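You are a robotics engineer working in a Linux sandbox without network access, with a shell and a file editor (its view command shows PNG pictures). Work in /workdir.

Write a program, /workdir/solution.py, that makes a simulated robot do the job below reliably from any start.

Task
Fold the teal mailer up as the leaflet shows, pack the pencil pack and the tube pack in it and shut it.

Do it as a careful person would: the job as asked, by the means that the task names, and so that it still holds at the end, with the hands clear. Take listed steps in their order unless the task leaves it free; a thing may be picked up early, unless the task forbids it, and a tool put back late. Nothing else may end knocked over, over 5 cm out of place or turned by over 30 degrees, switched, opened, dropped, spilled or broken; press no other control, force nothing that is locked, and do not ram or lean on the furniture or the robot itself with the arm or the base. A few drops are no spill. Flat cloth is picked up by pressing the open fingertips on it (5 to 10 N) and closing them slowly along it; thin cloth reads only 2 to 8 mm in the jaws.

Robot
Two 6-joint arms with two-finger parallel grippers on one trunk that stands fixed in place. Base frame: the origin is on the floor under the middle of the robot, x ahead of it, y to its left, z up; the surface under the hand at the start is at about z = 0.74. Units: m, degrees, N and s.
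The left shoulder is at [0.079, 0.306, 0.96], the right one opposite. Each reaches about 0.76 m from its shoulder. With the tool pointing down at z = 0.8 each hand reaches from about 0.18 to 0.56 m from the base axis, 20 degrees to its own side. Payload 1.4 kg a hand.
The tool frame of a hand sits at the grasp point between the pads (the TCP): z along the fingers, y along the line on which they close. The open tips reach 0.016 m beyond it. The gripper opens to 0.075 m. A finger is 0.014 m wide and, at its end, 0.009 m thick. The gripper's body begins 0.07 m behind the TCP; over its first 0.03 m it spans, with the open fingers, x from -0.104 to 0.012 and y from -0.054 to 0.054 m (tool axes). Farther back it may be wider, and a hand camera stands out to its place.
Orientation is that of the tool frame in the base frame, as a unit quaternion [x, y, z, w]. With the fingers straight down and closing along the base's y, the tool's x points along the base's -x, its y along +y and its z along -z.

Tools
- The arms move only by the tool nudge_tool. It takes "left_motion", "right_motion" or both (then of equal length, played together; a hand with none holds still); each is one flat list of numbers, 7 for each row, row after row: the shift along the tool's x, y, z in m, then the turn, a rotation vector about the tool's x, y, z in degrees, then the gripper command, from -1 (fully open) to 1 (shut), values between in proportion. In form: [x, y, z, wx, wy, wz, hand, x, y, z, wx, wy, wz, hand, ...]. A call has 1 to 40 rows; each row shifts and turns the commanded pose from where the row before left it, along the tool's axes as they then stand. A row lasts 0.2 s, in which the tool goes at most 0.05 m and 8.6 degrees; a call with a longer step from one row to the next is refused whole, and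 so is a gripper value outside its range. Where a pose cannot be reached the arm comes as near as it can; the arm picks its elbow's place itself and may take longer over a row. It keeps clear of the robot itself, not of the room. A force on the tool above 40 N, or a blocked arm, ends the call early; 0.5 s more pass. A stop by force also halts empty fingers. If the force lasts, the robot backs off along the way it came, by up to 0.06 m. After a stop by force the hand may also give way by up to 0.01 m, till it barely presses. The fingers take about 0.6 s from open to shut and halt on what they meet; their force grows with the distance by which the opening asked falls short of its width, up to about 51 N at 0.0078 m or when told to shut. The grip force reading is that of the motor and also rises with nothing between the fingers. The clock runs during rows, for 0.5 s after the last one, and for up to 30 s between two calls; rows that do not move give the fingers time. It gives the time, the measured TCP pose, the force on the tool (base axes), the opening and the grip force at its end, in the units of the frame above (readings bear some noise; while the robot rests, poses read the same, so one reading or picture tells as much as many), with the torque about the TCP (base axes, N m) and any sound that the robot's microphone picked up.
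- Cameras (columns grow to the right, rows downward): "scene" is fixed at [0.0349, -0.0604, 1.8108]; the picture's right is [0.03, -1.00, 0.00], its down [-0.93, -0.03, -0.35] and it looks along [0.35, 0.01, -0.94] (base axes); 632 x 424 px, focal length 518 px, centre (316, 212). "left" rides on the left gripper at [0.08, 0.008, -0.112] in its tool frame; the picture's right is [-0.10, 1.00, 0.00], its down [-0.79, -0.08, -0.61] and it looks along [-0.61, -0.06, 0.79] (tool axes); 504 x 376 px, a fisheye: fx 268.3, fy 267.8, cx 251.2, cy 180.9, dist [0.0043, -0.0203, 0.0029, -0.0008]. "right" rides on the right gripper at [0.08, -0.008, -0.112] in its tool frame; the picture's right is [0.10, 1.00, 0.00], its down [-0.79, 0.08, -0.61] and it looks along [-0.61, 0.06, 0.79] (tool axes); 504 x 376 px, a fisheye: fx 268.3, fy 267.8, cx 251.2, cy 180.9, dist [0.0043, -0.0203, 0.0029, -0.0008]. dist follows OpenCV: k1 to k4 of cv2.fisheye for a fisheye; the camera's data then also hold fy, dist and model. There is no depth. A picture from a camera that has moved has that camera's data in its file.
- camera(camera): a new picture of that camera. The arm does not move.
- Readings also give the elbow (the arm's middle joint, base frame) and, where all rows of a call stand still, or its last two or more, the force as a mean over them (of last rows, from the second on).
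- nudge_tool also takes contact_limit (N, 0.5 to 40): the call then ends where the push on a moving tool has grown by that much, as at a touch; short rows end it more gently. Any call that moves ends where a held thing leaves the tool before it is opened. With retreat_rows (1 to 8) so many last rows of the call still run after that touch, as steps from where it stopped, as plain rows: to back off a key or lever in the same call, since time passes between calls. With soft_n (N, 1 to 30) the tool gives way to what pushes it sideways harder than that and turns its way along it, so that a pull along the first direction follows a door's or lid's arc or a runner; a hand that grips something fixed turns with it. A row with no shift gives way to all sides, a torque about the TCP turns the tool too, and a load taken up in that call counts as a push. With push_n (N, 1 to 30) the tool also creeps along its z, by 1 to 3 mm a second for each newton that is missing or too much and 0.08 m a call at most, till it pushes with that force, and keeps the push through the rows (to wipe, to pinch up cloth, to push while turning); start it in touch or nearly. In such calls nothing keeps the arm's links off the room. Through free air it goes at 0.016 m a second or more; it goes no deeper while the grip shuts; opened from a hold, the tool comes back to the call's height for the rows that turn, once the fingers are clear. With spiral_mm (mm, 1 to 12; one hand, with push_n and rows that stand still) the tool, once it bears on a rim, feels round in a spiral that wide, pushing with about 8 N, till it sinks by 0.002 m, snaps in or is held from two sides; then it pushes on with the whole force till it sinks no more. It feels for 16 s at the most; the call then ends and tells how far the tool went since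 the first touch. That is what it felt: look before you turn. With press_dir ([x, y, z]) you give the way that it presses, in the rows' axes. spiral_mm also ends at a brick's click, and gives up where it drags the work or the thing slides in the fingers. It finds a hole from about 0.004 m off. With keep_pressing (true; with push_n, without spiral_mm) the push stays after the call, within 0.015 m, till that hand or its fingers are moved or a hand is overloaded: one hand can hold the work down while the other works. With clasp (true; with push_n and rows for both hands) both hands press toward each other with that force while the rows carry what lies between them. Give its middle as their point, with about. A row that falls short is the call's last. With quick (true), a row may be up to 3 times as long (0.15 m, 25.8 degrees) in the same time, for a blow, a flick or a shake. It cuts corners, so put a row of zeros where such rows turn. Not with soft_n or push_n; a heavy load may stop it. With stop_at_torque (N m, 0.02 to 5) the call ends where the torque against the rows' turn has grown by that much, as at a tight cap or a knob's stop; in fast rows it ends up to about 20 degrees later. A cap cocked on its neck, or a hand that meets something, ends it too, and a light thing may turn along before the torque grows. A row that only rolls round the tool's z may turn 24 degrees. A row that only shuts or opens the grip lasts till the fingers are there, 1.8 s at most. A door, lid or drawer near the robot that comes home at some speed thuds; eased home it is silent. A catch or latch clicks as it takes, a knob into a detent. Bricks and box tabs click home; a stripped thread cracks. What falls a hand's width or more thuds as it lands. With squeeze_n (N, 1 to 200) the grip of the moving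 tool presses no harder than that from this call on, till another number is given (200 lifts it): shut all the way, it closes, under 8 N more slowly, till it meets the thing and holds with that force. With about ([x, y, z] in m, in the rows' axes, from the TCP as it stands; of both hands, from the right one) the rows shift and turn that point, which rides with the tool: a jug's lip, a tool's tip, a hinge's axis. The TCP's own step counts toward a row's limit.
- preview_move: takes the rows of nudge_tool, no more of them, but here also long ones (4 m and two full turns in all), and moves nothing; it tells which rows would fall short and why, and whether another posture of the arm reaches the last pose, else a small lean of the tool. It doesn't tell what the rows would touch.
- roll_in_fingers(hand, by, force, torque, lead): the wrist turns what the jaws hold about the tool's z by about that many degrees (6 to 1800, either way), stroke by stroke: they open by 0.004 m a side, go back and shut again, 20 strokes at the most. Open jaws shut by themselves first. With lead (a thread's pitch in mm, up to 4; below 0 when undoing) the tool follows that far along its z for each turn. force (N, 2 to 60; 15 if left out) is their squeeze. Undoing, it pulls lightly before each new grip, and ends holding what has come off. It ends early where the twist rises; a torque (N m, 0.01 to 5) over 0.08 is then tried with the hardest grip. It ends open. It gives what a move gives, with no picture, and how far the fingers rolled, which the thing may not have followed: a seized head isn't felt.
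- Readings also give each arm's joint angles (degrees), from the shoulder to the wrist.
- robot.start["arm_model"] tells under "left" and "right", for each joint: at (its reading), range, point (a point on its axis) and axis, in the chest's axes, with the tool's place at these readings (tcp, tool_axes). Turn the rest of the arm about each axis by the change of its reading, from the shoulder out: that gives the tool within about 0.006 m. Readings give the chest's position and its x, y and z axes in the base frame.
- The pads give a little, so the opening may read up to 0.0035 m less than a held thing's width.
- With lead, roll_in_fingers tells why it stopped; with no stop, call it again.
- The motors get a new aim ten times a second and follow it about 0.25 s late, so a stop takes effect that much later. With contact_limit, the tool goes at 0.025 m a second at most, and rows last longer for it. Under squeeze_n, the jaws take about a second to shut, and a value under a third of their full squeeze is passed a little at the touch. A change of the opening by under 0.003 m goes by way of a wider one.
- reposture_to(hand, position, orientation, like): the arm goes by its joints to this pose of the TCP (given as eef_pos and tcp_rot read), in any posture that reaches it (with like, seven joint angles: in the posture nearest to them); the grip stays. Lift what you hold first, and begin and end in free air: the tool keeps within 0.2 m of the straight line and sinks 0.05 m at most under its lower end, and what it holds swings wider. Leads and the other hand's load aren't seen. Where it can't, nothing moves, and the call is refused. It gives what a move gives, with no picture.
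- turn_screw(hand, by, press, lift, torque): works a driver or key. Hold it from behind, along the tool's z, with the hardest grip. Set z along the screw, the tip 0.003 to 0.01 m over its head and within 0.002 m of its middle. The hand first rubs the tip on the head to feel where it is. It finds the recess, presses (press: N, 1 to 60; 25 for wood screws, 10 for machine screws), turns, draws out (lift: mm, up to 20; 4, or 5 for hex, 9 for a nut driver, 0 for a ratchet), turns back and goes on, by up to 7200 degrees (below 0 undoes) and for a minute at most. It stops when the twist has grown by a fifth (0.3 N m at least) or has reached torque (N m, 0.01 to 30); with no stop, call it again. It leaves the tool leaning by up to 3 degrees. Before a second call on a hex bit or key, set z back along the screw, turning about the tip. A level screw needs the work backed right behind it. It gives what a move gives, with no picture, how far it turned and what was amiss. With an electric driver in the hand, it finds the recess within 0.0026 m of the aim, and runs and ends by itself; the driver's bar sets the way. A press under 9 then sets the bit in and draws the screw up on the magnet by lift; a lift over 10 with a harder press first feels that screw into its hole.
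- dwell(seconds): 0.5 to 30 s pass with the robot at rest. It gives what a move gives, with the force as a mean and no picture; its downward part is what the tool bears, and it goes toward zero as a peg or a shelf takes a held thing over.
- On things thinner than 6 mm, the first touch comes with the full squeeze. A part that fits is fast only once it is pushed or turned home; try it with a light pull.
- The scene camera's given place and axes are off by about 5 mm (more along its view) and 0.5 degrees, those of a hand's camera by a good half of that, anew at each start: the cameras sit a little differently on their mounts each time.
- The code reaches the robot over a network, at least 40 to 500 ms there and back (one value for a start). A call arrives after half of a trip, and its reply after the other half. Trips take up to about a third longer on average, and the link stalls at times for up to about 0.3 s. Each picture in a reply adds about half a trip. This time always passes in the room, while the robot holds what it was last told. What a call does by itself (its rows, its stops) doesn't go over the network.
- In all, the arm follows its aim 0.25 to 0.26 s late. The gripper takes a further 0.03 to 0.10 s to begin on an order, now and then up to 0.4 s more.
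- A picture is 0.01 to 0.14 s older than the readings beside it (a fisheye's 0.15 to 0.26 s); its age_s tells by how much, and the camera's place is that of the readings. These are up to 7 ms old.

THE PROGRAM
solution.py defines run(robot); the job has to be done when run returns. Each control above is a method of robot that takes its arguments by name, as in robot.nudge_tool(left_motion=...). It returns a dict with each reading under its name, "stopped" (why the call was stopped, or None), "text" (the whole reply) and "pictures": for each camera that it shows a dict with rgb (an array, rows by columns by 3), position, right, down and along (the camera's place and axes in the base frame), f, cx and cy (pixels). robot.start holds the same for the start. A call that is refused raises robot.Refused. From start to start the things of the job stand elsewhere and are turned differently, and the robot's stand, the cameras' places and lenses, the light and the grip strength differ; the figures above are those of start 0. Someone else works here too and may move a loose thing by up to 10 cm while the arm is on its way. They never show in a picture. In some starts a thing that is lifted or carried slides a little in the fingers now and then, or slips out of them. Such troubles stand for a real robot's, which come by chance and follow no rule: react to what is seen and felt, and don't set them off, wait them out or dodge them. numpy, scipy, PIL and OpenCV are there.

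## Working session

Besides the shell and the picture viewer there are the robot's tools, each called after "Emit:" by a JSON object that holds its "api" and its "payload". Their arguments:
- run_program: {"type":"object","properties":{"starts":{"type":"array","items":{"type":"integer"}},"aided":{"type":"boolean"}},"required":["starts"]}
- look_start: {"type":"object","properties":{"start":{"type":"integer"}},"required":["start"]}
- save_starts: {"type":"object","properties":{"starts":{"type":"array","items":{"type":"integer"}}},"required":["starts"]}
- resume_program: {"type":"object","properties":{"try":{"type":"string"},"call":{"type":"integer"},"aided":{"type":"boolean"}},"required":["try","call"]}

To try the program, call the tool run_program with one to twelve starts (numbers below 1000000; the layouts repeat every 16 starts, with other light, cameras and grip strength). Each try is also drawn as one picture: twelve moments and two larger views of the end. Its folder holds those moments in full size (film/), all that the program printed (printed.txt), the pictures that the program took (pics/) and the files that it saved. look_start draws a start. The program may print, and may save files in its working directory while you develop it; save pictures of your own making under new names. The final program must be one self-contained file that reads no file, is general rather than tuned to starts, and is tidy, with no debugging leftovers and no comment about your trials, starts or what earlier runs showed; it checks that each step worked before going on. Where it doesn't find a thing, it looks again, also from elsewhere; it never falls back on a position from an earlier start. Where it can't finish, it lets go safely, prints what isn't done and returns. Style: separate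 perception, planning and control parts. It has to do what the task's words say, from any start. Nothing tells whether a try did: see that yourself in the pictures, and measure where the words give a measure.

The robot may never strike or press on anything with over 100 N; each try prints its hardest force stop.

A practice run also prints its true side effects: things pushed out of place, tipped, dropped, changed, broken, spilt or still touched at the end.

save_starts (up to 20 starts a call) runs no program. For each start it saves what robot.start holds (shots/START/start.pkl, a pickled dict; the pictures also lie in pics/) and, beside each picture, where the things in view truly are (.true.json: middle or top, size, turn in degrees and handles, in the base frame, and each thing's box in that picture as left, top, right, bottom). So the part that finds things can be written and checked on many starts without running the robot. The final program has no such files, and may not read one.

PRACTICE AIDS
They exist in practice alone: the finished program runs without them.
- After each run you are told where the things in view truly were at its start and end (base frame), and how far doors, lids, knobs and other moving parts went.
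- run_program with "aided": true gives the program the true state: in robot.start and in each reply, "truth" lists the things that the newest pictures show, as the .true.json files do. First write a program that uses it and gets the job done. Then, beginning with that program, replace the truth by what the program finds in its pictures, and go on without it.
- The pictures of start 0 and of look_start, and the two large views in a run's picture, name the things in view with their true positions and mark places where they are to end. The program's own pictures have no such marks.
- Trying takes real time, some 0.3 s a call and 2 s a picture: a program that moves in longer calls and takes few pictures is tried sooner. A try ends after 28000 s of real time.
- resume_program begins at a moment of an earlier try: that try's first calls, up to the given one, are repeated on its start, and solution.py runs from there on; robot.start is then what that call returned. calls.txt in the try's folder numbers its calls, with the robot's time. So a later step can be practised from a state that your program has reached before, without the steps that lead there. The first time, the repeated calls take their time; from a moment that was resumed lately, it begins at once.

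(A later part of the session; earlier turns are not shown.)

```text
truly, at the start (base frame, m): teal mailer middle [0.343, -0.154, 0.741], turned -101.0 degrees; pencil pack middle [0.491, 0.234, 0.748], turned 89.0 degrees; teal mailer inside top [0.347, -0.155, 0.743], turned -101.0 degrees; tube pack middle [0.56, -0.453, 0.748], turned -72.0 degrees; teal mailer right inner wall middle [0.307, -0.332, 0.741], turned to -0.0 degrees (shut 90.0, open 0.0); teal mailer right wall top middle [0.313, -0.301, 0.741], turned to -0.0 degrees (shut 90.0, open 0.0); teal mailer right outer wall middle [0.32, -0.269, 0.741], turned to -0.0 degrees (shut 90.0, open 0.0); teal mailer right front ear middle [0.244, -0.244, 0.741], turned to -0.0 degrees (shut 90.0, open 0.0); teal mailer right back ear middle [0.399, -0.275, 0.741], turned to 0.0 degrees (shut 90.0, open 0.0); teal mailer left inner wall middle [0.379, 0.024, 0.741], turned to -0.0 degrees (shut 90.0, open 0.0); teal mailer right lid wing middle [0.48, -0.282, 0.741], turned to 0.0 degrees (shut 90.0, open 0.0)
truly, at the end (base frame, m): teal mailer middle [0.389, 0.046, 0.741], turned -75.0 degrees; pencil pack middle [0.389, 0.046, 0.751], turned 106.0 degrees; teal mailer inside top [0.393, 0.047, 0.743], turned -75.0 degrees; tube pack middle [0.396, 0.034, 0.768], turned 105.0 degrees; teal mailer left wall top middle [0.367, 0.128, 0.799], turned to 90.7 degrees (shut 90.0, open 0.0); teal mailer left outer wall middle [0.366, 0.131, 0.771], turned to 89.5 degrees (shut 90.0, open 0.0); teal mailer left inner wall middle [0.368, 0.124, 0.771], turned to 88.6 degrees (shut 90.0, open 0.0); teal mailer left lid wing middle [0.371, 0.116, 0.777], turned to 103.3 degrees (shut 90.0, open 0.0);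 teal mailer right wall top middle [0.412, -0.036, 0.799], turned to 93.5 degrees (shut 90.0, open 0.0); teal mailer lid middle [0.389, 0.046, 0.797], turned to 91.3 degrees (shut 90.0, open 0.0); teal mailer right outer wall middle [0.412, -0.04, 0.771], turned to 89.5 degrees (shut 90.0, open 0.0); teal mailer right inner wall middle [0.411, -0.033, 0.771], turned to 85.8 degrees (shut 90.0, open 0.0); teal mailer front wall middle [0.339, 0.032, 0.77], turned to 89.1 degrees (shut 90.0, open 0.0); teal mailer tuck flap middle [0.342, 0.033, 0.769], turned to 88.3 degrees (shut 90.0, open 0.0); teal mailer back wall middle [0.438, 0.059, 0.771], turned to 91.3 degrees (shut 90.0, open 0.0); teal mailer right lid wing middle [0.41, -0.026, 0.776], turned to 96.6 degrees (shut 90.0, open 0.0)
truly, parts that move: teal mailer right inner wall turns from 90 (shut) to 0 (open) degrees: -0 at the start, -0 to 101.2 on the way, 85.8 at the end; teal mailer right wall top turns from 90 (shut) to 0 (open) degrees: -0 at the start, -0 to 99.2 on the way, 93.5 at the end; teal mailer right outer wall turns from 90 (shut) to 0 (open) degrees: -0 at the start, -0 to 90.5 on the way, 89.5 at the end; teal mailer right front ear turns from 90 (shut) to 0 (open) degrees: -0 at the start, -9.6 to 168.1 on the way, 89.4 at the end; teal mailer right back ear turns from 90 (shut) to 0 (open) degrees: 0 at the start, -77.7 to 171.5 on the way, 89.4 at the end; teal mailer left inner wall turns from 90 (shut) to 0 (open) degrees: -0 at the start, -0 to 107.2 on the way, 88.6 at the end; teal mailer right lid wing turns from 90 (shut) to 0 (open) degrees: 0 at the start, -0.5 to 172 on the way, 96.6 at the end; teal mailer front wall turns from 90 (shut) to 0 (open) degrees: 0 at the start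, 0 to 142.6 on the way, 89.1 at the end

start 1010: the program ran to its end; ended at 945 s after 319 calls; force stops 0; side effects: none; picture: runs/087_start1010/film.png
truly, at the start (base frame, m): teal mailer middle [0.414, -0.002, 0.741], turned 67.0 degrees; pencil pack middle [0.414, 0.299, 0.748], turned 69.0 degrees; teal mailer inside top [0.411, -0.001, 0.743], turned 67.0 degrees; tube pack middle [0.459, -0.219, 0.748], turned 69.0 degrees; teal mailer right lid wing middle [0.304, 0.149, 0.741], turned to 0.0 degrees (shut 90.0, open 0.0); teal mailer right back ear middle [0.383, 0.127, 0.741], turned to 0.0 degrees (shut 90.0, open 0.0); teal mailer lid middle [0.267, 0.059, 0.741], turned to -0.0 degrees (shut 90.0, open 0.0); teal mailer back wall middle [0.34, 0.028, 0.741], turned to -0.0 degrees (shut 90.0, open 0.0); teal mailer tuck flap middle [0.198, 0.087, 0.741], turned to -0.0 degrees (shut 90.0, open 0.0); teal mailer right outer wall middle [0.459, 0.106, 0.741], turned to -0.0 degrees (shut 90.0, open 0.0); teal mailer right wall top middle [0.472, 0.136, 0.741], turned to -0.0 degrees (shut 90.0, open 0.0); teal mailer left lid wing middle [0.229, -0.032, 0.741], turned to 0.0 degrees (shut 90.0, open 0.0); teal mailer right inner wall middle [0.484, 0.165, 0.741], turned to -0.0 degrees (shut 90.0, open 0.0); teal mailer left back ear middle [0.3, -0.071, 0.741], turned to 0.0 degrees (shut 90.0, open 0.0); teal mailer right front ear middle [0.529, 0.066, 0.741], turned to -0.0 degrees (shut 90.0, open 0.0); teal mailer front wall middle [0.489, -0.033, 0.741], turned to 0.0 degrees (shut 90.0, open 0.0)
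truly, at the end (base frame, m): teal mailer middle [0.392, 0.04, 0.741], turned -85.0 degrees; pencil pack middle [0.392, 0.035, 0.751], turned -85.0 degrees; teal mailer inside top [0.396, 0.04, 0.743], turned -85.0 degrees; tube pack middle [0.397, 0.031, 0.768], turned 95.0 degrees; teal mailer left wall top middle [0.385, 0.125, 0.8], turned to 90.0 degrees (shut 90.0, open 0.0); teal mailer left outer wall middle [0.385, 0.128, 0.771], turned to 89.5 degrees (shut 90.0, open 0.0); teal mailer left inner wall middle [0.386, 0.121, 0.771], turned to 89.2 degrees (shut 90.0, open 0.0); teal mailer left lid wing middle [0.387, 0.112, 0.777], turned to 103.3 degrees (shut 90.0, open 0.0); teal mailer right wall top middle [0.399, -0.045, 0.8], turned to 83.2 degrees (shut 90.0, open 0.0); teal mailer lid middle [0.393, 0.04, 0.798], turned to 90.6 degrees (shut 90.0, open 0.0); teal mailer right outer wall middle [0.4, -0.049, 0.771], turned to 89.6 degrees (shut 90.0, open 0.0); teal mailer tuck flap middle [0.344, 0.036, 0.771], turned to 89.0 degrees (shut 90.0, open 0.0); teal mailer front wall middle [0.341, 0.035, 0.77], turned to 89.1 degrees (shut 90.0, open 0.0); teal mailer right inner wall middle [0.399, -0.041, 0.772], turned to 96.0 degrees (shut 90.0, open 0.0); teal mailer back wall middle [0.443, 0.044, 0.771], turned to 91.3 degrees (shut 90.0, open 0.0)
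truly, parts that move: teal mailer right lid wing turns from 90 (shut) to 0 (open) degrees: 0 at the start, -0.1 to 172 on the way, 96.9 at the end; teal mailer right back ear turns from 90 (shut) to 0 (open) degrees: 0 at the start, -78.8 to 171.8 on the way, 89.5 at the end; teal mailer lid turns from 90 (shut) to 0 (open) degrees: -0 at the start, -81.1 to 90.6 on the way, 90.6 at the end; teal mailer back wall turns from 90 (shut) to 0 (open) degrees: -0 at the start, -0.1 to 163.5 on the way, 91.3 at the end; teal mailer tuck flap turns from 90 (shut) to 0 (open) degrees: -0 at the start, -0.2 to 121.9 on the way, 89 at the end; teal mailer right outer wall turns from 90 (shut) to 0 (open) degrees: -0 at the start, -0 to 90.4 on the way, 89.6 at the end; teal mailer right wall top turns from 90 (shut) to 0 (open) degrees: -0 at the start, -0.1 to 98.5 on the way, 83.2 at the end; teal mailer left lid wing turns from 90 (shut) to 0 (open) degrees: 0 at the start, 0 to 172 on the way, 103.3 at the end

start 1012: the program ran to its end; ended at 860 s after 320 calls; force stops 0; side effects: none; picture: runs/087_start1012/film.png
truly, at the start (base frame, m): teal mailer middle [0.532, -0.037, 0.741], turned 60.0 degrees; pencil pack middle [0.551, 0.3, 0.748], turned 153.0 degrees; teal mailer inside top [0.528, -0.036, 0.743], turned 60.0 degrees; tube pack middle [0.566, -0.289, 0.748], turned 9.0 degrees; teal mailer left inner wall middle [0.441, -0.195, 0.741], turned to -0.0 degrees (shut 90.0, open 0.0); teal mailer left wall top middle [0.457, -0.167, 0.741], turned to -0.0 degrees (shut 90.0, open 0.0); teal mailer left outer wall middle [0.473, -0.139, 0.741], turned to -0.0 degrees (shut 90.0, open 0.0)
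truly, at the end (base frame, m): teal mailer middle [0.395, 0.043, 0.741], turned -79.0 degrees; pencil pack middle [0.395, 0.042, 0.751], turned 101.0 degrees; teal mailer inside top [0.398, 0.044, 0.743], turned -79.0 degrees; tube pack middle [0.395, 0.038, 0.768], turned 100.0 degrees; teal mailer left wall top middle [0.378, 0.127, 0.799], turned to 94.8 degrees (shut 90.0, open 0.0); teal mailer left outer wall middle [0.377, 0.13, 0.771], turned to 89.6 degrees (shut 90.0, open 0.0); teal mailer left lid wing middle [0.381, 0.114, 0.778], turned to 103.3 degrees (shut 90.0, open 0.0); teal mailer right wall top middle [0.411, -0.04, 0.8], turned to 82.4 degrees (shut 90.0, open 0.0); teal mailer lid middle [0.395, 0.043, 0.798], turned to 90.1 degrees (shut 90.0, open 0.0); teal mailer right outer wall middle [0.412, -0.043, 0.771], turned to 89.6 degrees (shut 90.0, open 0.0); teal mailer tuck flap middle [0.346, 0.034, 0.771], turned to 89.5 degrees (shut 90.0, open 0.0); teal mailer front wall middle [0.344, 0.033, 0.77], turned to 89.1 degrees (shut 90.0, open 0.0); teal mailer right inner wall middle [0.41, -0.037, 0.772], turned to 96.9 degrees (shut 90.0, open 0.0); teal mailer back wall middle [0.444, 0.053, 0.771], turned to 91.3 degrees (shut 90.0, open 0.0)
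truly, parts that move: teal mailer left inner wall turns from 90 (shut) to 0 (open) degrees: -0 at the start, -0 to 105.3 on the way, 84.5 at the end; teal mailer left wall top turns from 90 (shut) to 0 (open) degrees: -0 at the start, -0.1 to 99.1 on the way, 94.8 at the end; teal mailer left outer wall turns from 90 (shut) to 0 (open) degrees: -0 at the start, -0 to 90.5 on the way, 89.6 at the end; teal mailer tuck flap turns from 90 (shut) to 0 (open) degrees: -0 at the start, -0.5 to 126 on the way, 89.5 at the end; teal mailer right lid wing turns from 90 (shut) to 0 (open) degrees: 0 at the start, -0.3 to 172 on the way, 96 at the end; teal mailer left back ear turns from 90 (shut) to 0 (open) degrees: 0 at the start, -78.1 to 169.1 on the way, 89.5 at the end; teal mailer left lid wing turns from 90 (shut) to 0 (open) degrees: 0 at the start, 0 to 172 on the way, 103.3 at the end; teal mailer lid turns from 90 (shut) to 0 (open) degrees: -0 at the start, -75.4 to 90.3 on the way, 90.1 at the end
Setback while trying to stand the front wall: the left hand fell short: row 1 (row 1: the arm would meet the robot's body; short by 0.009 m and 1.0 degrees)

start 1013: the program ran to its end; ended at 1079 s after 388 calls; force stops 1, the hardest at 40 N; side effects: none; picture: runs/087_start1013/film.png
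truly, at the start (base frame, m): teal mailer middle [0.521, -0.236, 0.742], turned 157.0 degrees; pencil pack middle [0.375, 0.171, 0.748], turned 87.0 degrees; teal mailer inside top [0.519, -0.239, 0.743], turned 157.0 degrees; tube pack middle [0.605, -0.475, 0.748], turned 69.0 degrees; teal mailer right inner wall middle [0.354, -0.164, 0.742], turned to 0.0 degrees (shut 90.0, open 0.0); teal mailer right wall top middle [0.383, -0.177, 0.742], turned to 0.0 degrees (shut 90.0, open 0.0); teal mailer right front ear middle [0.453, -0.121, 0.742], turned to -0.0 degrees (shut 90.0, open 0.0); teal mailer right outer wall middle [0.413, -0.19, 0.742], turned to -0.0 degrees (shut 90.0, open 0.0); teal mailer right back ear middle [0.391, -0.266, 0.742], turned to -0.0 degrees (shut 90.0, open 0.0); teal mailer front wall middle [0.552, -0.162, 0.742], turned to 0.0 degrees (shut 90.0, open 0.0); teal mailer tuck flap middle [0.428, -0.451, 0.742], turned to 0.0 degrees (shut 90.0, open 0.0); teal mailer right lid wing middle [0.368, -0.344, 0.742], turned to -0.0 degrees (shut 90.0, open 0.0); teal mailer lid middle [0.458, -0.382, 0.742], turned to -0.1 degrees (shut 90.0, open 0.0); teal mailer back wall middle [0.489, -0.31, 0.742], turned to -0.0 degrees (shut 90.0, open 0.0)
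truly, at the end (base frame, m): teal mailer middle [0.368, 0.002, 0.741], turned -89.0 degrees; pencil pack middle [0.369, 0.001, 0.751], turned 91.0 degrees; teal mailer inside top [0.372, 0.002, 0.743], turned -89.0 degrees; tube pack middle [0.668, -0.399, 0.748], turned 70.0 degrees; teal mailer left lid wing middle [0.456, 0.102, 0.835], turned to 0.1 degrees (shut 90.0, open 0.0); teal mailer left wall top middle [0.366, 0.087, 0.8], turned to 81.9 degrees (shut 90.0, open 0.0); teal mailer right wall top middle [0.369, -0.083, 0.799], turned to 92.1 degrees (shut 90.0, open 0.0); teal mailer right lid wing middle [0.459, -0.095, 0.835], turned to 0.1 degrees (shut 90.0, open 0.0); teal mailer left outer wall middle [0.366, 0.091, 0.771], turned to 89.5 degrees (shut 90.0, open 0.0); teal mailer left inner wall middle [0.367, 0.084, 0.772], turned to 97.3 degrees (shut 90.0, open 0.0); teal mailer right outer wall middle [0.369, -0.086, 0.771], turned to 89.5 degrees (shut 90.0, open 0.0); teal mailer right inner wall middle [0.369, -0.079, 0.771], turned to 87.2 degrees (shut 90.0, open 0.0); teal mailer lid middle [0.457, 0.003, 0.835], turned to -42.0 degrees (shut 90.0, open 0.0); teal mailer front wall middle [0.316, 0.002, 0.77], turned to 88.8 degrees (shut 90.0, open 0.0)
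truly, parts that move: teal mailer right inner wall turns from 90 (shut) to 0 (open) degrees: 0 at the start, -0.1 to 110 on the way, 87.2 at the end; teal mailer right wall top turns from 90 (shut) to 0 (open) degrees: 0 at the start, -0.1 to 99.4 on the way, 92.1 at the end; teal mailer right front ear turns from 90 (shut) to 0 (open) degrees: -0 at the start, -10.4 to 172 on the way, 89.4 at the end; teal mailer right outer wall turns from 90 (shut) to 0 (open) degrees: -0 at the start, -1.9 to 90.5 on the way, 89.5 at the end; teal mailer right back ear turns from 90 (shut) to 0 (open) degrees: -0 at the start, -78.8 to 170.7 on the way, 89.4 at the end; teal mailer front wall turns from 90 (shut) to 0 (open) degrees: 0 at the start, 0 to 143.1 on the way, 88.8 at the end; teal mailer tuck flap turns from 90 (shut) to 0 (open) degrees: 0 at the start, -0.3 to 88.7 on the way, 14 at the end; teal mailer right lid wing turns from 90 (shut) to 0 (open) degrees: -0 at the start, -0 to 0.2 on the way, 0.1 at the end
Setback while trying to stand the back wall: stopped in row 4 (left hand): the force on the tool passed its limit at 40 N (the readings are from after the stop); the commanded pose is now the measured one
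Setback while trying to put the tube pack in: the tube pack is not in the jaws
Setback while trying to put the tube pack in: the tube pack is no longer there
Setback while trying to put the tube pack in: the tube pack is not to be seen
Setback while trying to put the tube pack in: the tube pack is no longer there
Setback while trying to put the tube pack in: the tube pack is not to be seen
Setback while trying to put the tube pack in: the tube pack is no longer there
Setback while trying to put the tube pack in: the tube pack is not to be seen
Setback while trying to put the tube pack in: the tube pack is no longer there
Not done: put the tube pack in; shut the lid

start 1015: the program ran to its end; ended at 948 s after 327 calls; force stops 1, the hardest at 40 N; side effects: none; picture: runs/087_start1015/film.png
truly, at the start (base frame, m): teal mailer middle [0.317, 0.065, 0.741], turned -131.0 degrees; pencil pack middle [0.396, 0.304, 0.748], turned 31.0 degrees; teal mailer inside top [0.32, 0.063, 0.743], turned -131.0 degrees; tube pack middle [0.466, -0.244, 0.748], turned 23.0 degrees; teal mailer left front ear middle [0.329, 0.198, 0.741], turned to -0.0 degrees (shut 90.0, open 0.0); teal mailer left outer wall middle [0.395, 0.154, 0.741], turned to -0.0 degrees (shut 90.0, open 0.0); teal mailer left wall top middle [0.416, 0.178, 0.741], turned to -0.0 degrees (shut 90.0, open 0.0); teal mailer left inner wall middle [0.437, 0.202, 0.741], turned to -0.0 degrees (shut 90.0, open 0.0); teal mailer front wall middle [0.257, 0.118, 0.741], turned to 0.0 degrees (shut 90.0, open 0.0); teal mailer left back ear middle [0.448, 0.094, 0.741], turned to 0.0 degrees (shut 90.0, open 0.0); teal mailer back wall middle [0.378, 0.012, 0.741], turned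 to -0.0 degrees (shut 90.0, open 0.0); teal mailer right front ear middle [0.187, 0.037, 0.741], turned to -0.0 degrees (shut 90.0, open 0.0); teal mailer right outer wall middle [0.24, -0.023, 0.741], turned to -0.0 degrees (shut 90.0, open 0.0); teal mailer left lid wing middle [0.502, 0.034, 0.741], turned to 0.0 degrees (shut 90.0, open 0.0); teal mailer right wall top middle [0.219, -0.047, 0.741], turned to -0.0 degrees (shut 90.0, open 0.0); teal mailer lid middle [0.437, -0.04, 0.741], turned to -0.0 degrees (shut 90.0, open 0.0)
truly, at the end (base frame, m): teal mailer middle [0.364, 0.044, 0.741], turned -76.0 degrees; pencil pack middle [0.366, 0.047, 0.751], turned -76.0 degrees; teal mailer inside top [0.368, 0.045, 0.743], turned -76.0 degrees; tube pack middle [0.366, 0.035, 0.768], turned 104.0 degrees; teal mailer left wall top middle [0.344, 0.127, 0.8], turned to 87.1 degrees (shut 90.0, open 0.0); teal mailer left outer wall middle [0.343, 0.13, 0.771], turned to 89.5 degrees (shut 90.0, open 0.0); teal mailer left inner wall middle [0.345, 0.123, 0.772], turned to 92.2 degrees (shut 90.0, open 0.0); teal mailer left lid wing middle [0.348, 0.115, 0.777], turned to 103.3 degrees (shut 90.0, open 0.0); teal mailer right wall top middle [0.384, -0.038, 0.8], turned to 84.7 degrees (shut 90.0, open 0.0); teal mailer lid middle [0.364, 0.044, 0.798], turned to 90.9 degrees (shut 90.0, open 0.0); teal mailer right outer wall middle [0.385, -0.042, 0.771], turned to 89.5 degrees (shut 90.0, open 0.0); teal mailer right inner wall middle [0.383, -0.035, 0.772], turned to 94.5 degrees (shut 90.0, open 0.0); teal mailer back wall middle [0.413, 0.056, 0.771], turned to 91.3 degrees (shut 90.0, open 0.0); teal mailer tuck flap middle [0.316, 0.033, 0.77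], turned to 88.7 degrees (shut 90.0, open 0.0); teal mailer front wall middle [0.314, 0.032, 0.77], turned to 89.1 degrees (shut 90.0, open 0.0)
truly, parts that move: teal mailer left front ear turns from 90 (shut) to 0 (open) degrees: -0 at the start, -11.2 to 172 on the way, 89.4 at the end; teal mailer left outer wall turns from 90 (shut) to 0 (open) degrees: -0 at the start, -0 to 90.5 on the way, 89.5 at the end; teal mailer left wall top turns from 90 (shut) to 0 (open) degrees: -0 at the start, -0.1 to 98.2 on the way, 87.1 at the end; teal mailer left inner wall turns from 90 (shut) to 0 (open) degrees: -0 at the start, -0.1 to 110.5 on the way, 92.2 at the end; teal mailer front wall turns from 90 (shut) to 0 (open) degrees: 0 at the start, -0.2 to 143.6 on the way, 89.1 at the end; teal mailer left back ear turns from 90 (shut) to 0 (open) degrees: 0 at the start, -78.8 to 172 on the way, 89.5 at the end; teal mailer back wall turns from 90 (shut) to 0 (open) degrees: -0 at the start, -0.1 to 163.3 on the way, 91.3 at the end; teal mailer right front ear turns from 90 (shut) to 0 (open) degrees: -0 at the start, -11.2 to 168.8 on the way, 89.4 at the end
Setback while trying to stand the front wall: the pencil pack is not in the jaws

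start 1016: the program ran to its end; ended at 845 s after 309 calls; force stops 0; side effects: none; picture: runs/087_start1016/film.png
truly, at the start (base frame, m): teal mailer middle [0.302, -0.113, 0.741], turned -81.0 degrees; pencil pack middle [0.283, 0.226, 0.748], turned -61.0 degrees; teal mailer inside top [0.306, -0.112, 0.743], turned -81.0 degrees; tube pack middle [0.562, -0.282, 0.748], turned -2.0 degrees; teal mailer left inner wall middle [0.273, 0.066, 0.741], turned to -0.0 degrees (shut 90.0, open 0.0); teal mailer left wall top middle [0.278, 0.035, 0.741], turned to -0.0 degrees (shut 90.0, open 0.0); teal mailer left back ear middle [0.363, 0.006, 0.741], turned to 0.0 degrees (shut 90.0, open 0.0); teal mailer left outer wall middle [0.284, 0.003, 0.741], turned to -0.0 degrees (shut 90.0, open 0.0); teal mailer left lid wing middle [0.444, 0.009, 0.741], turned to 0.0 degrees (shut 90.0, open 0.0); teal mailer left front ear middle [0.207, -0.019, 0.741], turned to -0.0 degrees (shut 90.0, open 0.0); teal mailer right outer wall middle [0.321, -0.229, 0.741], turned to -0.0 degrees (shut 90.0, open 0.0); teal mailer right wall top middle [0.326, -0.261, 0.741], turned to -0.0 degrees (shut 90.0, open 0.0); teal mailer right inner wall middle [0.331, -0.292, 0.741], turned to -0.0 degrees (shut 90.0, open 0.0); teal mailer right front ear middle [0.241, -0.231, 0.741], turned to -0.0 degrees (shut 90.0, open 0.0); teal mailer back wall middle [0.382, -0.1, 0.741], turned to -0.0 degrees (shut 90.0, open 0.0); teal mailer right back ear middle [0.397, -0.206, 0.741], turned to 0.0 degrees (shut 90.0, open 0.0)
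truly, at the end (base frame, m): teal mailer middle [0.402, 0.028, 0.741], turned -89.0 degrees; pencil pack middle [0.397, 0.025, 0.751], turned -90.0 degrees; teal mailer inside top [0.406, 0.028, 0.743], turned -89.0 degrees; tube pack middle [0.398, 0.02, 0.768], turned 91.0 degrees; teal mailer left wall top middle [0.401, 0.113, 0.799], turned to 91.3 degrees (shut 90.0, open 0.0); teal mailer left outer wall middle [0.401, 0.116, 0.771], turned to 89.5 degrees (shut 90.0, open 0.0); teal mailer left inner wall middle [0.401, 0.109, 0.771], turned to 88.0 degrees (shut 90.0, open 0.0); teal mailer left lid wing middle [0.402, 0.1, 0.777], turned to 103.3 degrees (shut 90.0, open 0.0); teal mailer right wall top middle [0.404, -0.057, 0.799], turned to 91.1 degrees (shut 90.0, open 0.0); teal mailer right inner wall middle [0.404, -0.054, 0.771], turned to 88.2 degrees (shut 90.0, open 0.0); teal mailer lid middle [0.403, 0.028, 0.797], turned to 91.3 degrees (shut 90.0, open 0.0); teal mailer front wall middle [0.35, 0.027, 0.77], turned to 89.1 degrees (shut 90.0, open 0.0); teal mailer tuck flap middle [0.353, 0.027, 0.769], turned to 88.2 degrees (shut 90.0, open 0.0); teal mailer back wall middle [0.453, 0.029, 0.771], turned to 91.3 degrees (shut 90.0, open 0.0)
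truly, parts that move: teal mailer left inner wall turns from 90 (shut) to 0 (open) degrees: -0 at the start, -0.1 to 104 on the way, 88 at the end; teal mailer left wall top turns from 90 (shut) to 0 (open) degrees: -0 at the start, -0.1 to 99.2 on the way, 91.3 at the end; teal mailer left back ear turns from 90 (shut) to 0 (open) degrees: 0 at the start, -77.8 to 172 on the way, 89.5 at the end; teal mailer left outer wall turns from 90 (shut) to 0 (open) degrees: -0 at the start, -0 to 90.5 on the way, 89.5 at the end; teal mailer left lid wing turns from 90 (shut) to 0 (open) degrees: 0 at the start, 0 to 172 on the way, 103.3 at the end; teal mailer left front ear turns from 90 (shut) to 0 (open) degrees: -0 at the start, -10.1 to 172 on the way, 89.4 at the end; teal mailer right outer wall turns from 90 (shut) to 0 (open) degrees: -0 at the start, -0 to 90.5 on the way, 89.5 at the end; teal mailer right wall top turns from 90 (shut) to 0 (open) degrees: -0 at the start, -0.1 to 99.1 on the way, 91.1 at the end
```

```bash
cd /workdir
ls runs/087_start1013 runs/087_start1013/pics | tr '\n' ' ' | cut -c1-2500; echo; sed -n '225,300p' runs/087_start1013/calls.txt | awk '{printf "%s:%s ", $1, $4}'
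```

```text
runs/087_start1013: calls.txt film film.png pics printed.txt solution.py  runs/087_start1013/pics: 000_left.json 000_left.png 000_right.json 000_right.png 000_scene.json 000_scene.png 002_scene.json 002_scene.png 003_left.json 003_left.png 004_right.json 004_right.png 008_left.json 008_left.png 011_left.json 011_left.png 026_right.json 026_right.png 039_right.json 039_right.png 052_right.json 052_right.png 065_right.json 065_right.png 068_right.json 068_right.png 078_right.json 078_right.png 080_right.json 080_right.png 091_left.json 091_left.png 094_right.json 094_right.png 106_right.json 106_right.png 118_right.json 118_right.png 122_left.json 122_left.png 126_right.json 126_right.png 138_left.json 138_left.png 139_right.json 139_right.png 143_left.json 143_left.png 147_right.json 147_right.png 165_left.json 165_left.png 166_right.json 166_right.png 170_right.json 170_right.png 179_right.json 179_right.png 185_left.json 185_left.png 190_left.json 190_left.png 192_left.json 192_left.png 198_left.json 198_left.png 200_left.json 200_left.png 207_left.json 207_left.png 232_left.json 232_left.png 236_left.json 236_left.png 242_right.json 242_right.png 247_right.json 247_right.png 249_right.json 249_right.png 255_right.json 255_right.png 257_right.json 257_right.png 275_right.json 275_right.png 279_left.json 279_left.png 285_left.json 285_left.png 289_left.json 289_left.png 290_left.json 290_left.png 294_right.json 294_right.png 301_left.json 301_left.png 302_right.json 302_right.png 306_right.json 306_right.png 308_scene.json 308_scene.png 309_left.json 309_left.png 310_right.json 310_right.png 313_right.json 313_right.png 317_left.json 317_left.png 318_right.json 318_right.png 322_right.json 322_right.png 324_scene.json 324_scene.png 325_left.json 325_left.png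 326_right.json 326_right.png 328_scene.json 328_scene.png 329_left.json 329_left.png 330_right.json 330_right.png 332_scene.json 332_scene.png 333_left.json 333_left.png 334_right.json 334_right.png 336_scene.json 336_scene.png 337_left.json 337_left.png 338_right.json 338_right.png 340_scene.json 340_scene.png 341_left.json 341_left.png 342_right.json 342_right.png 346_left.json 346_left.png 347_right.json 347_right.png 348_scene.json 348_scene.png 349_left.json 349_left.png 350_right.json 350_right.png 353_right.json 353_right.png 357_left.json 357_left.png 358_right.json 358_right.png 362_right.json 362_right.png 364_scene.json 364_scene.png 365_left.json 365_left.png 366_right.json 366_right.png 36

225:nudge_tool 226:nudge_tool 227:nudge_tool 228:nudge_tool 229:nudge_tool 230:nudge_tool 231:nudge_tool 232:nudge_tool 233:nudge_tool 234:camera 235:nudge_tool 236:nudge_tool 237:camera 238:nudge_tool 239:nudge_tool 240:nudge_tool 241:nudge_tool 242:nudge_tool 243:camera 244:nudge_tool 245:nudge_tool 246:nudge_tool 247:camera 248:camera 249:nudge_tool 250:nudge_tool 251:camera 252:nudge_tool 253:nudge_tool 254:nudge_tool 255:nudge_tool 256:nudge_tool 257:nudge_tool 258:camera 259:camera 260:nudge_tool 261:nudge_tool 262:camera 263:nudge_tool 264:camera 265:camera 266:camera 267:nudge_tool 268:nudge_tool 269:camera 270:nudge_tool 271:nudge_tool 272:nudge_tool 273:camera 274:camera 275:nudge_tool 276:nudge_tool 277:camera 278:nudge_tool 279:camera 280:camera 281:camera 282:nudge_tool 283:camera 284:camera 285:camera 286:nudge_tool 287:camera 288:camera 289:camera 290:nudge_tool 291:camera 292:camera 293:camera 294:nudge_tool 295:camera 296:camera 297:camera 298:nudge_tool 299:nudge_tool 300:nudge_tool 
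```

View /workdir/runs/087_start1013/film.png

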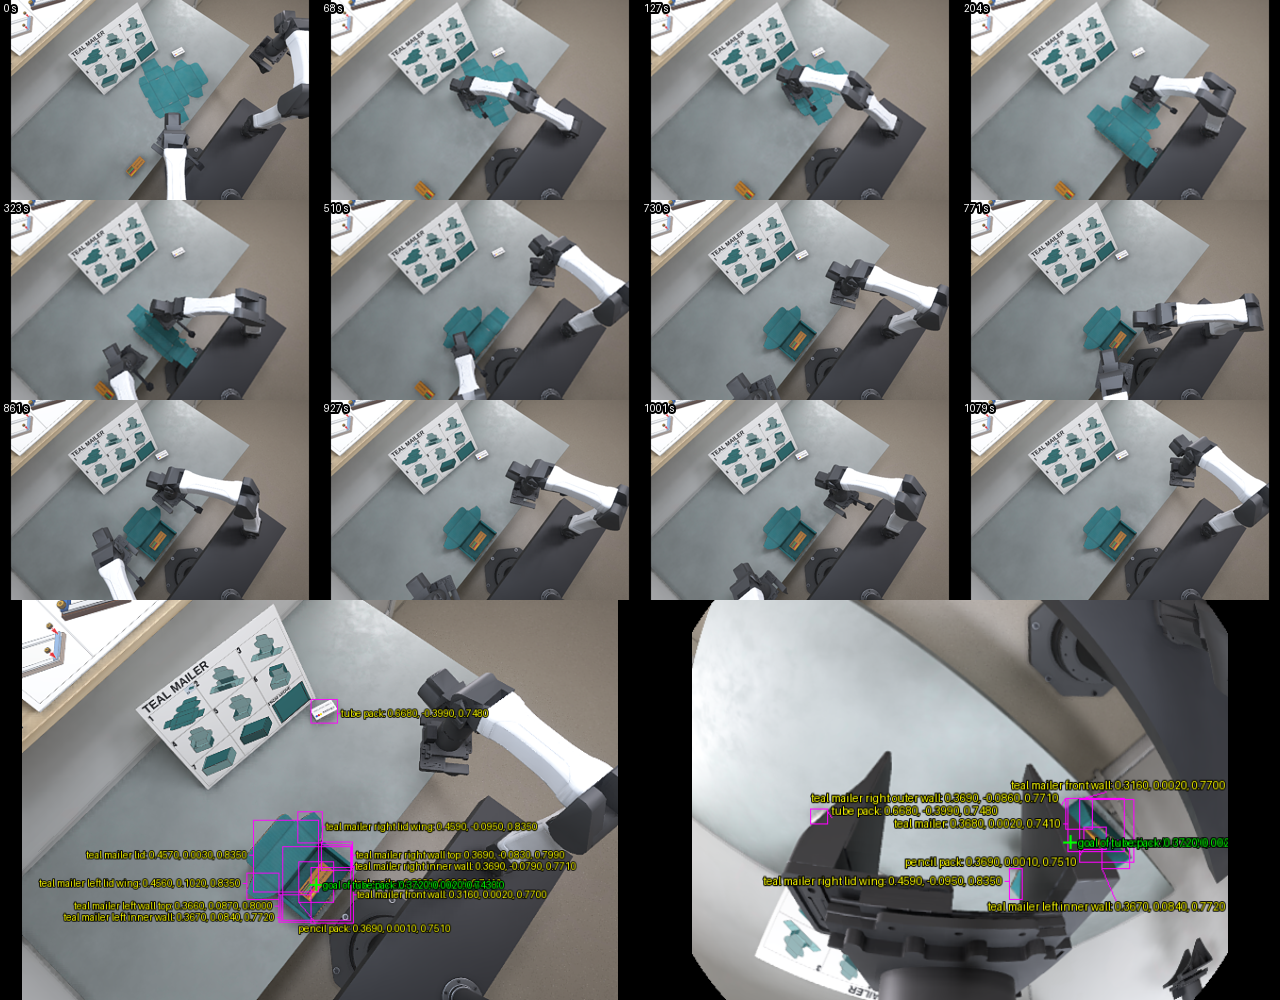

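```bash
cd /workdir; ls; wc -l src/*.py solution.py
```

```text
dev
old
pics
runs
shots
solution.py
src
start0
tmp
   266 src/a_geometry.py
   195 src/b1_finding.py
   185 src/b2_planning.py
   324 src/b3_strokes.py
   220 src/b4_plans.py
   435 src/b_perception.py
   226 src/c_control.py
   584 src/d_skills.py
   262 src/e_job.py
  2698 solution.py
  5395 total
```

```bash
cd /workdir; cat runs/087_start1013/printed.txt | tail -60; ls runs/087_start1013; ls runs/087_start1013/pics | grep png | tail -50
```

```text
Setback while trying to stand the back wall: stopped in row 4 (left hand): the force on the tool passed its limit at 40 N (the readings are from after the stop); the commanded pose is now the measured one
Setback while trying to put the tube pack in: the tube pack is not in the jaws
Setback while trying to put the tube pack in: the tube pack is no longer there
Setback while trying to put the tube pack in: the tube pack is not to be seen
Setback while trying to put the tube pack in: the tube pack is no longer there
Setback while trying to put the tube pack in: the tube pack is not to be seen
Setback while trying to put the tube pack in: the tube pack is no longer there
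Setback while trying to put the tube pack in: the tube pack is not to be seen
Setback while trying to put the tube pack in: the tube pack is no longer there
Not done: put the tube pack in; shut the lid
calls.txt
film
film.png
pics
printed.txt
solution.py
350_right.png
353_right.png
357_left.png
358_right.png
362_right.png
364_scene.png
365_left.png
366_right.png
368_scene.png
369_left.png
370_right.png
372_scene.png
373_left.png
374_right.png
376_scene.png
377_left.png
378_right.png
380_scene.png
381_left.png
382_right.png
386_left.png
387_right.png
388_scene.png
389_left.png
390_right.png
393_right.png
397_left.png
398_right.png
401_right.png
404_scene.png
405_left.png
406_right.png
408_scene.png
409_left.png
410_right.png
412_scene.png
413_left.png
414_right.png
416_scene.png
417_left.png
418_right.png
420_scene.png
421_left.png
422_right.png
426_left.png
427_right.png
428_scene.png
429_left.png
430_right.png
433_right.png
```

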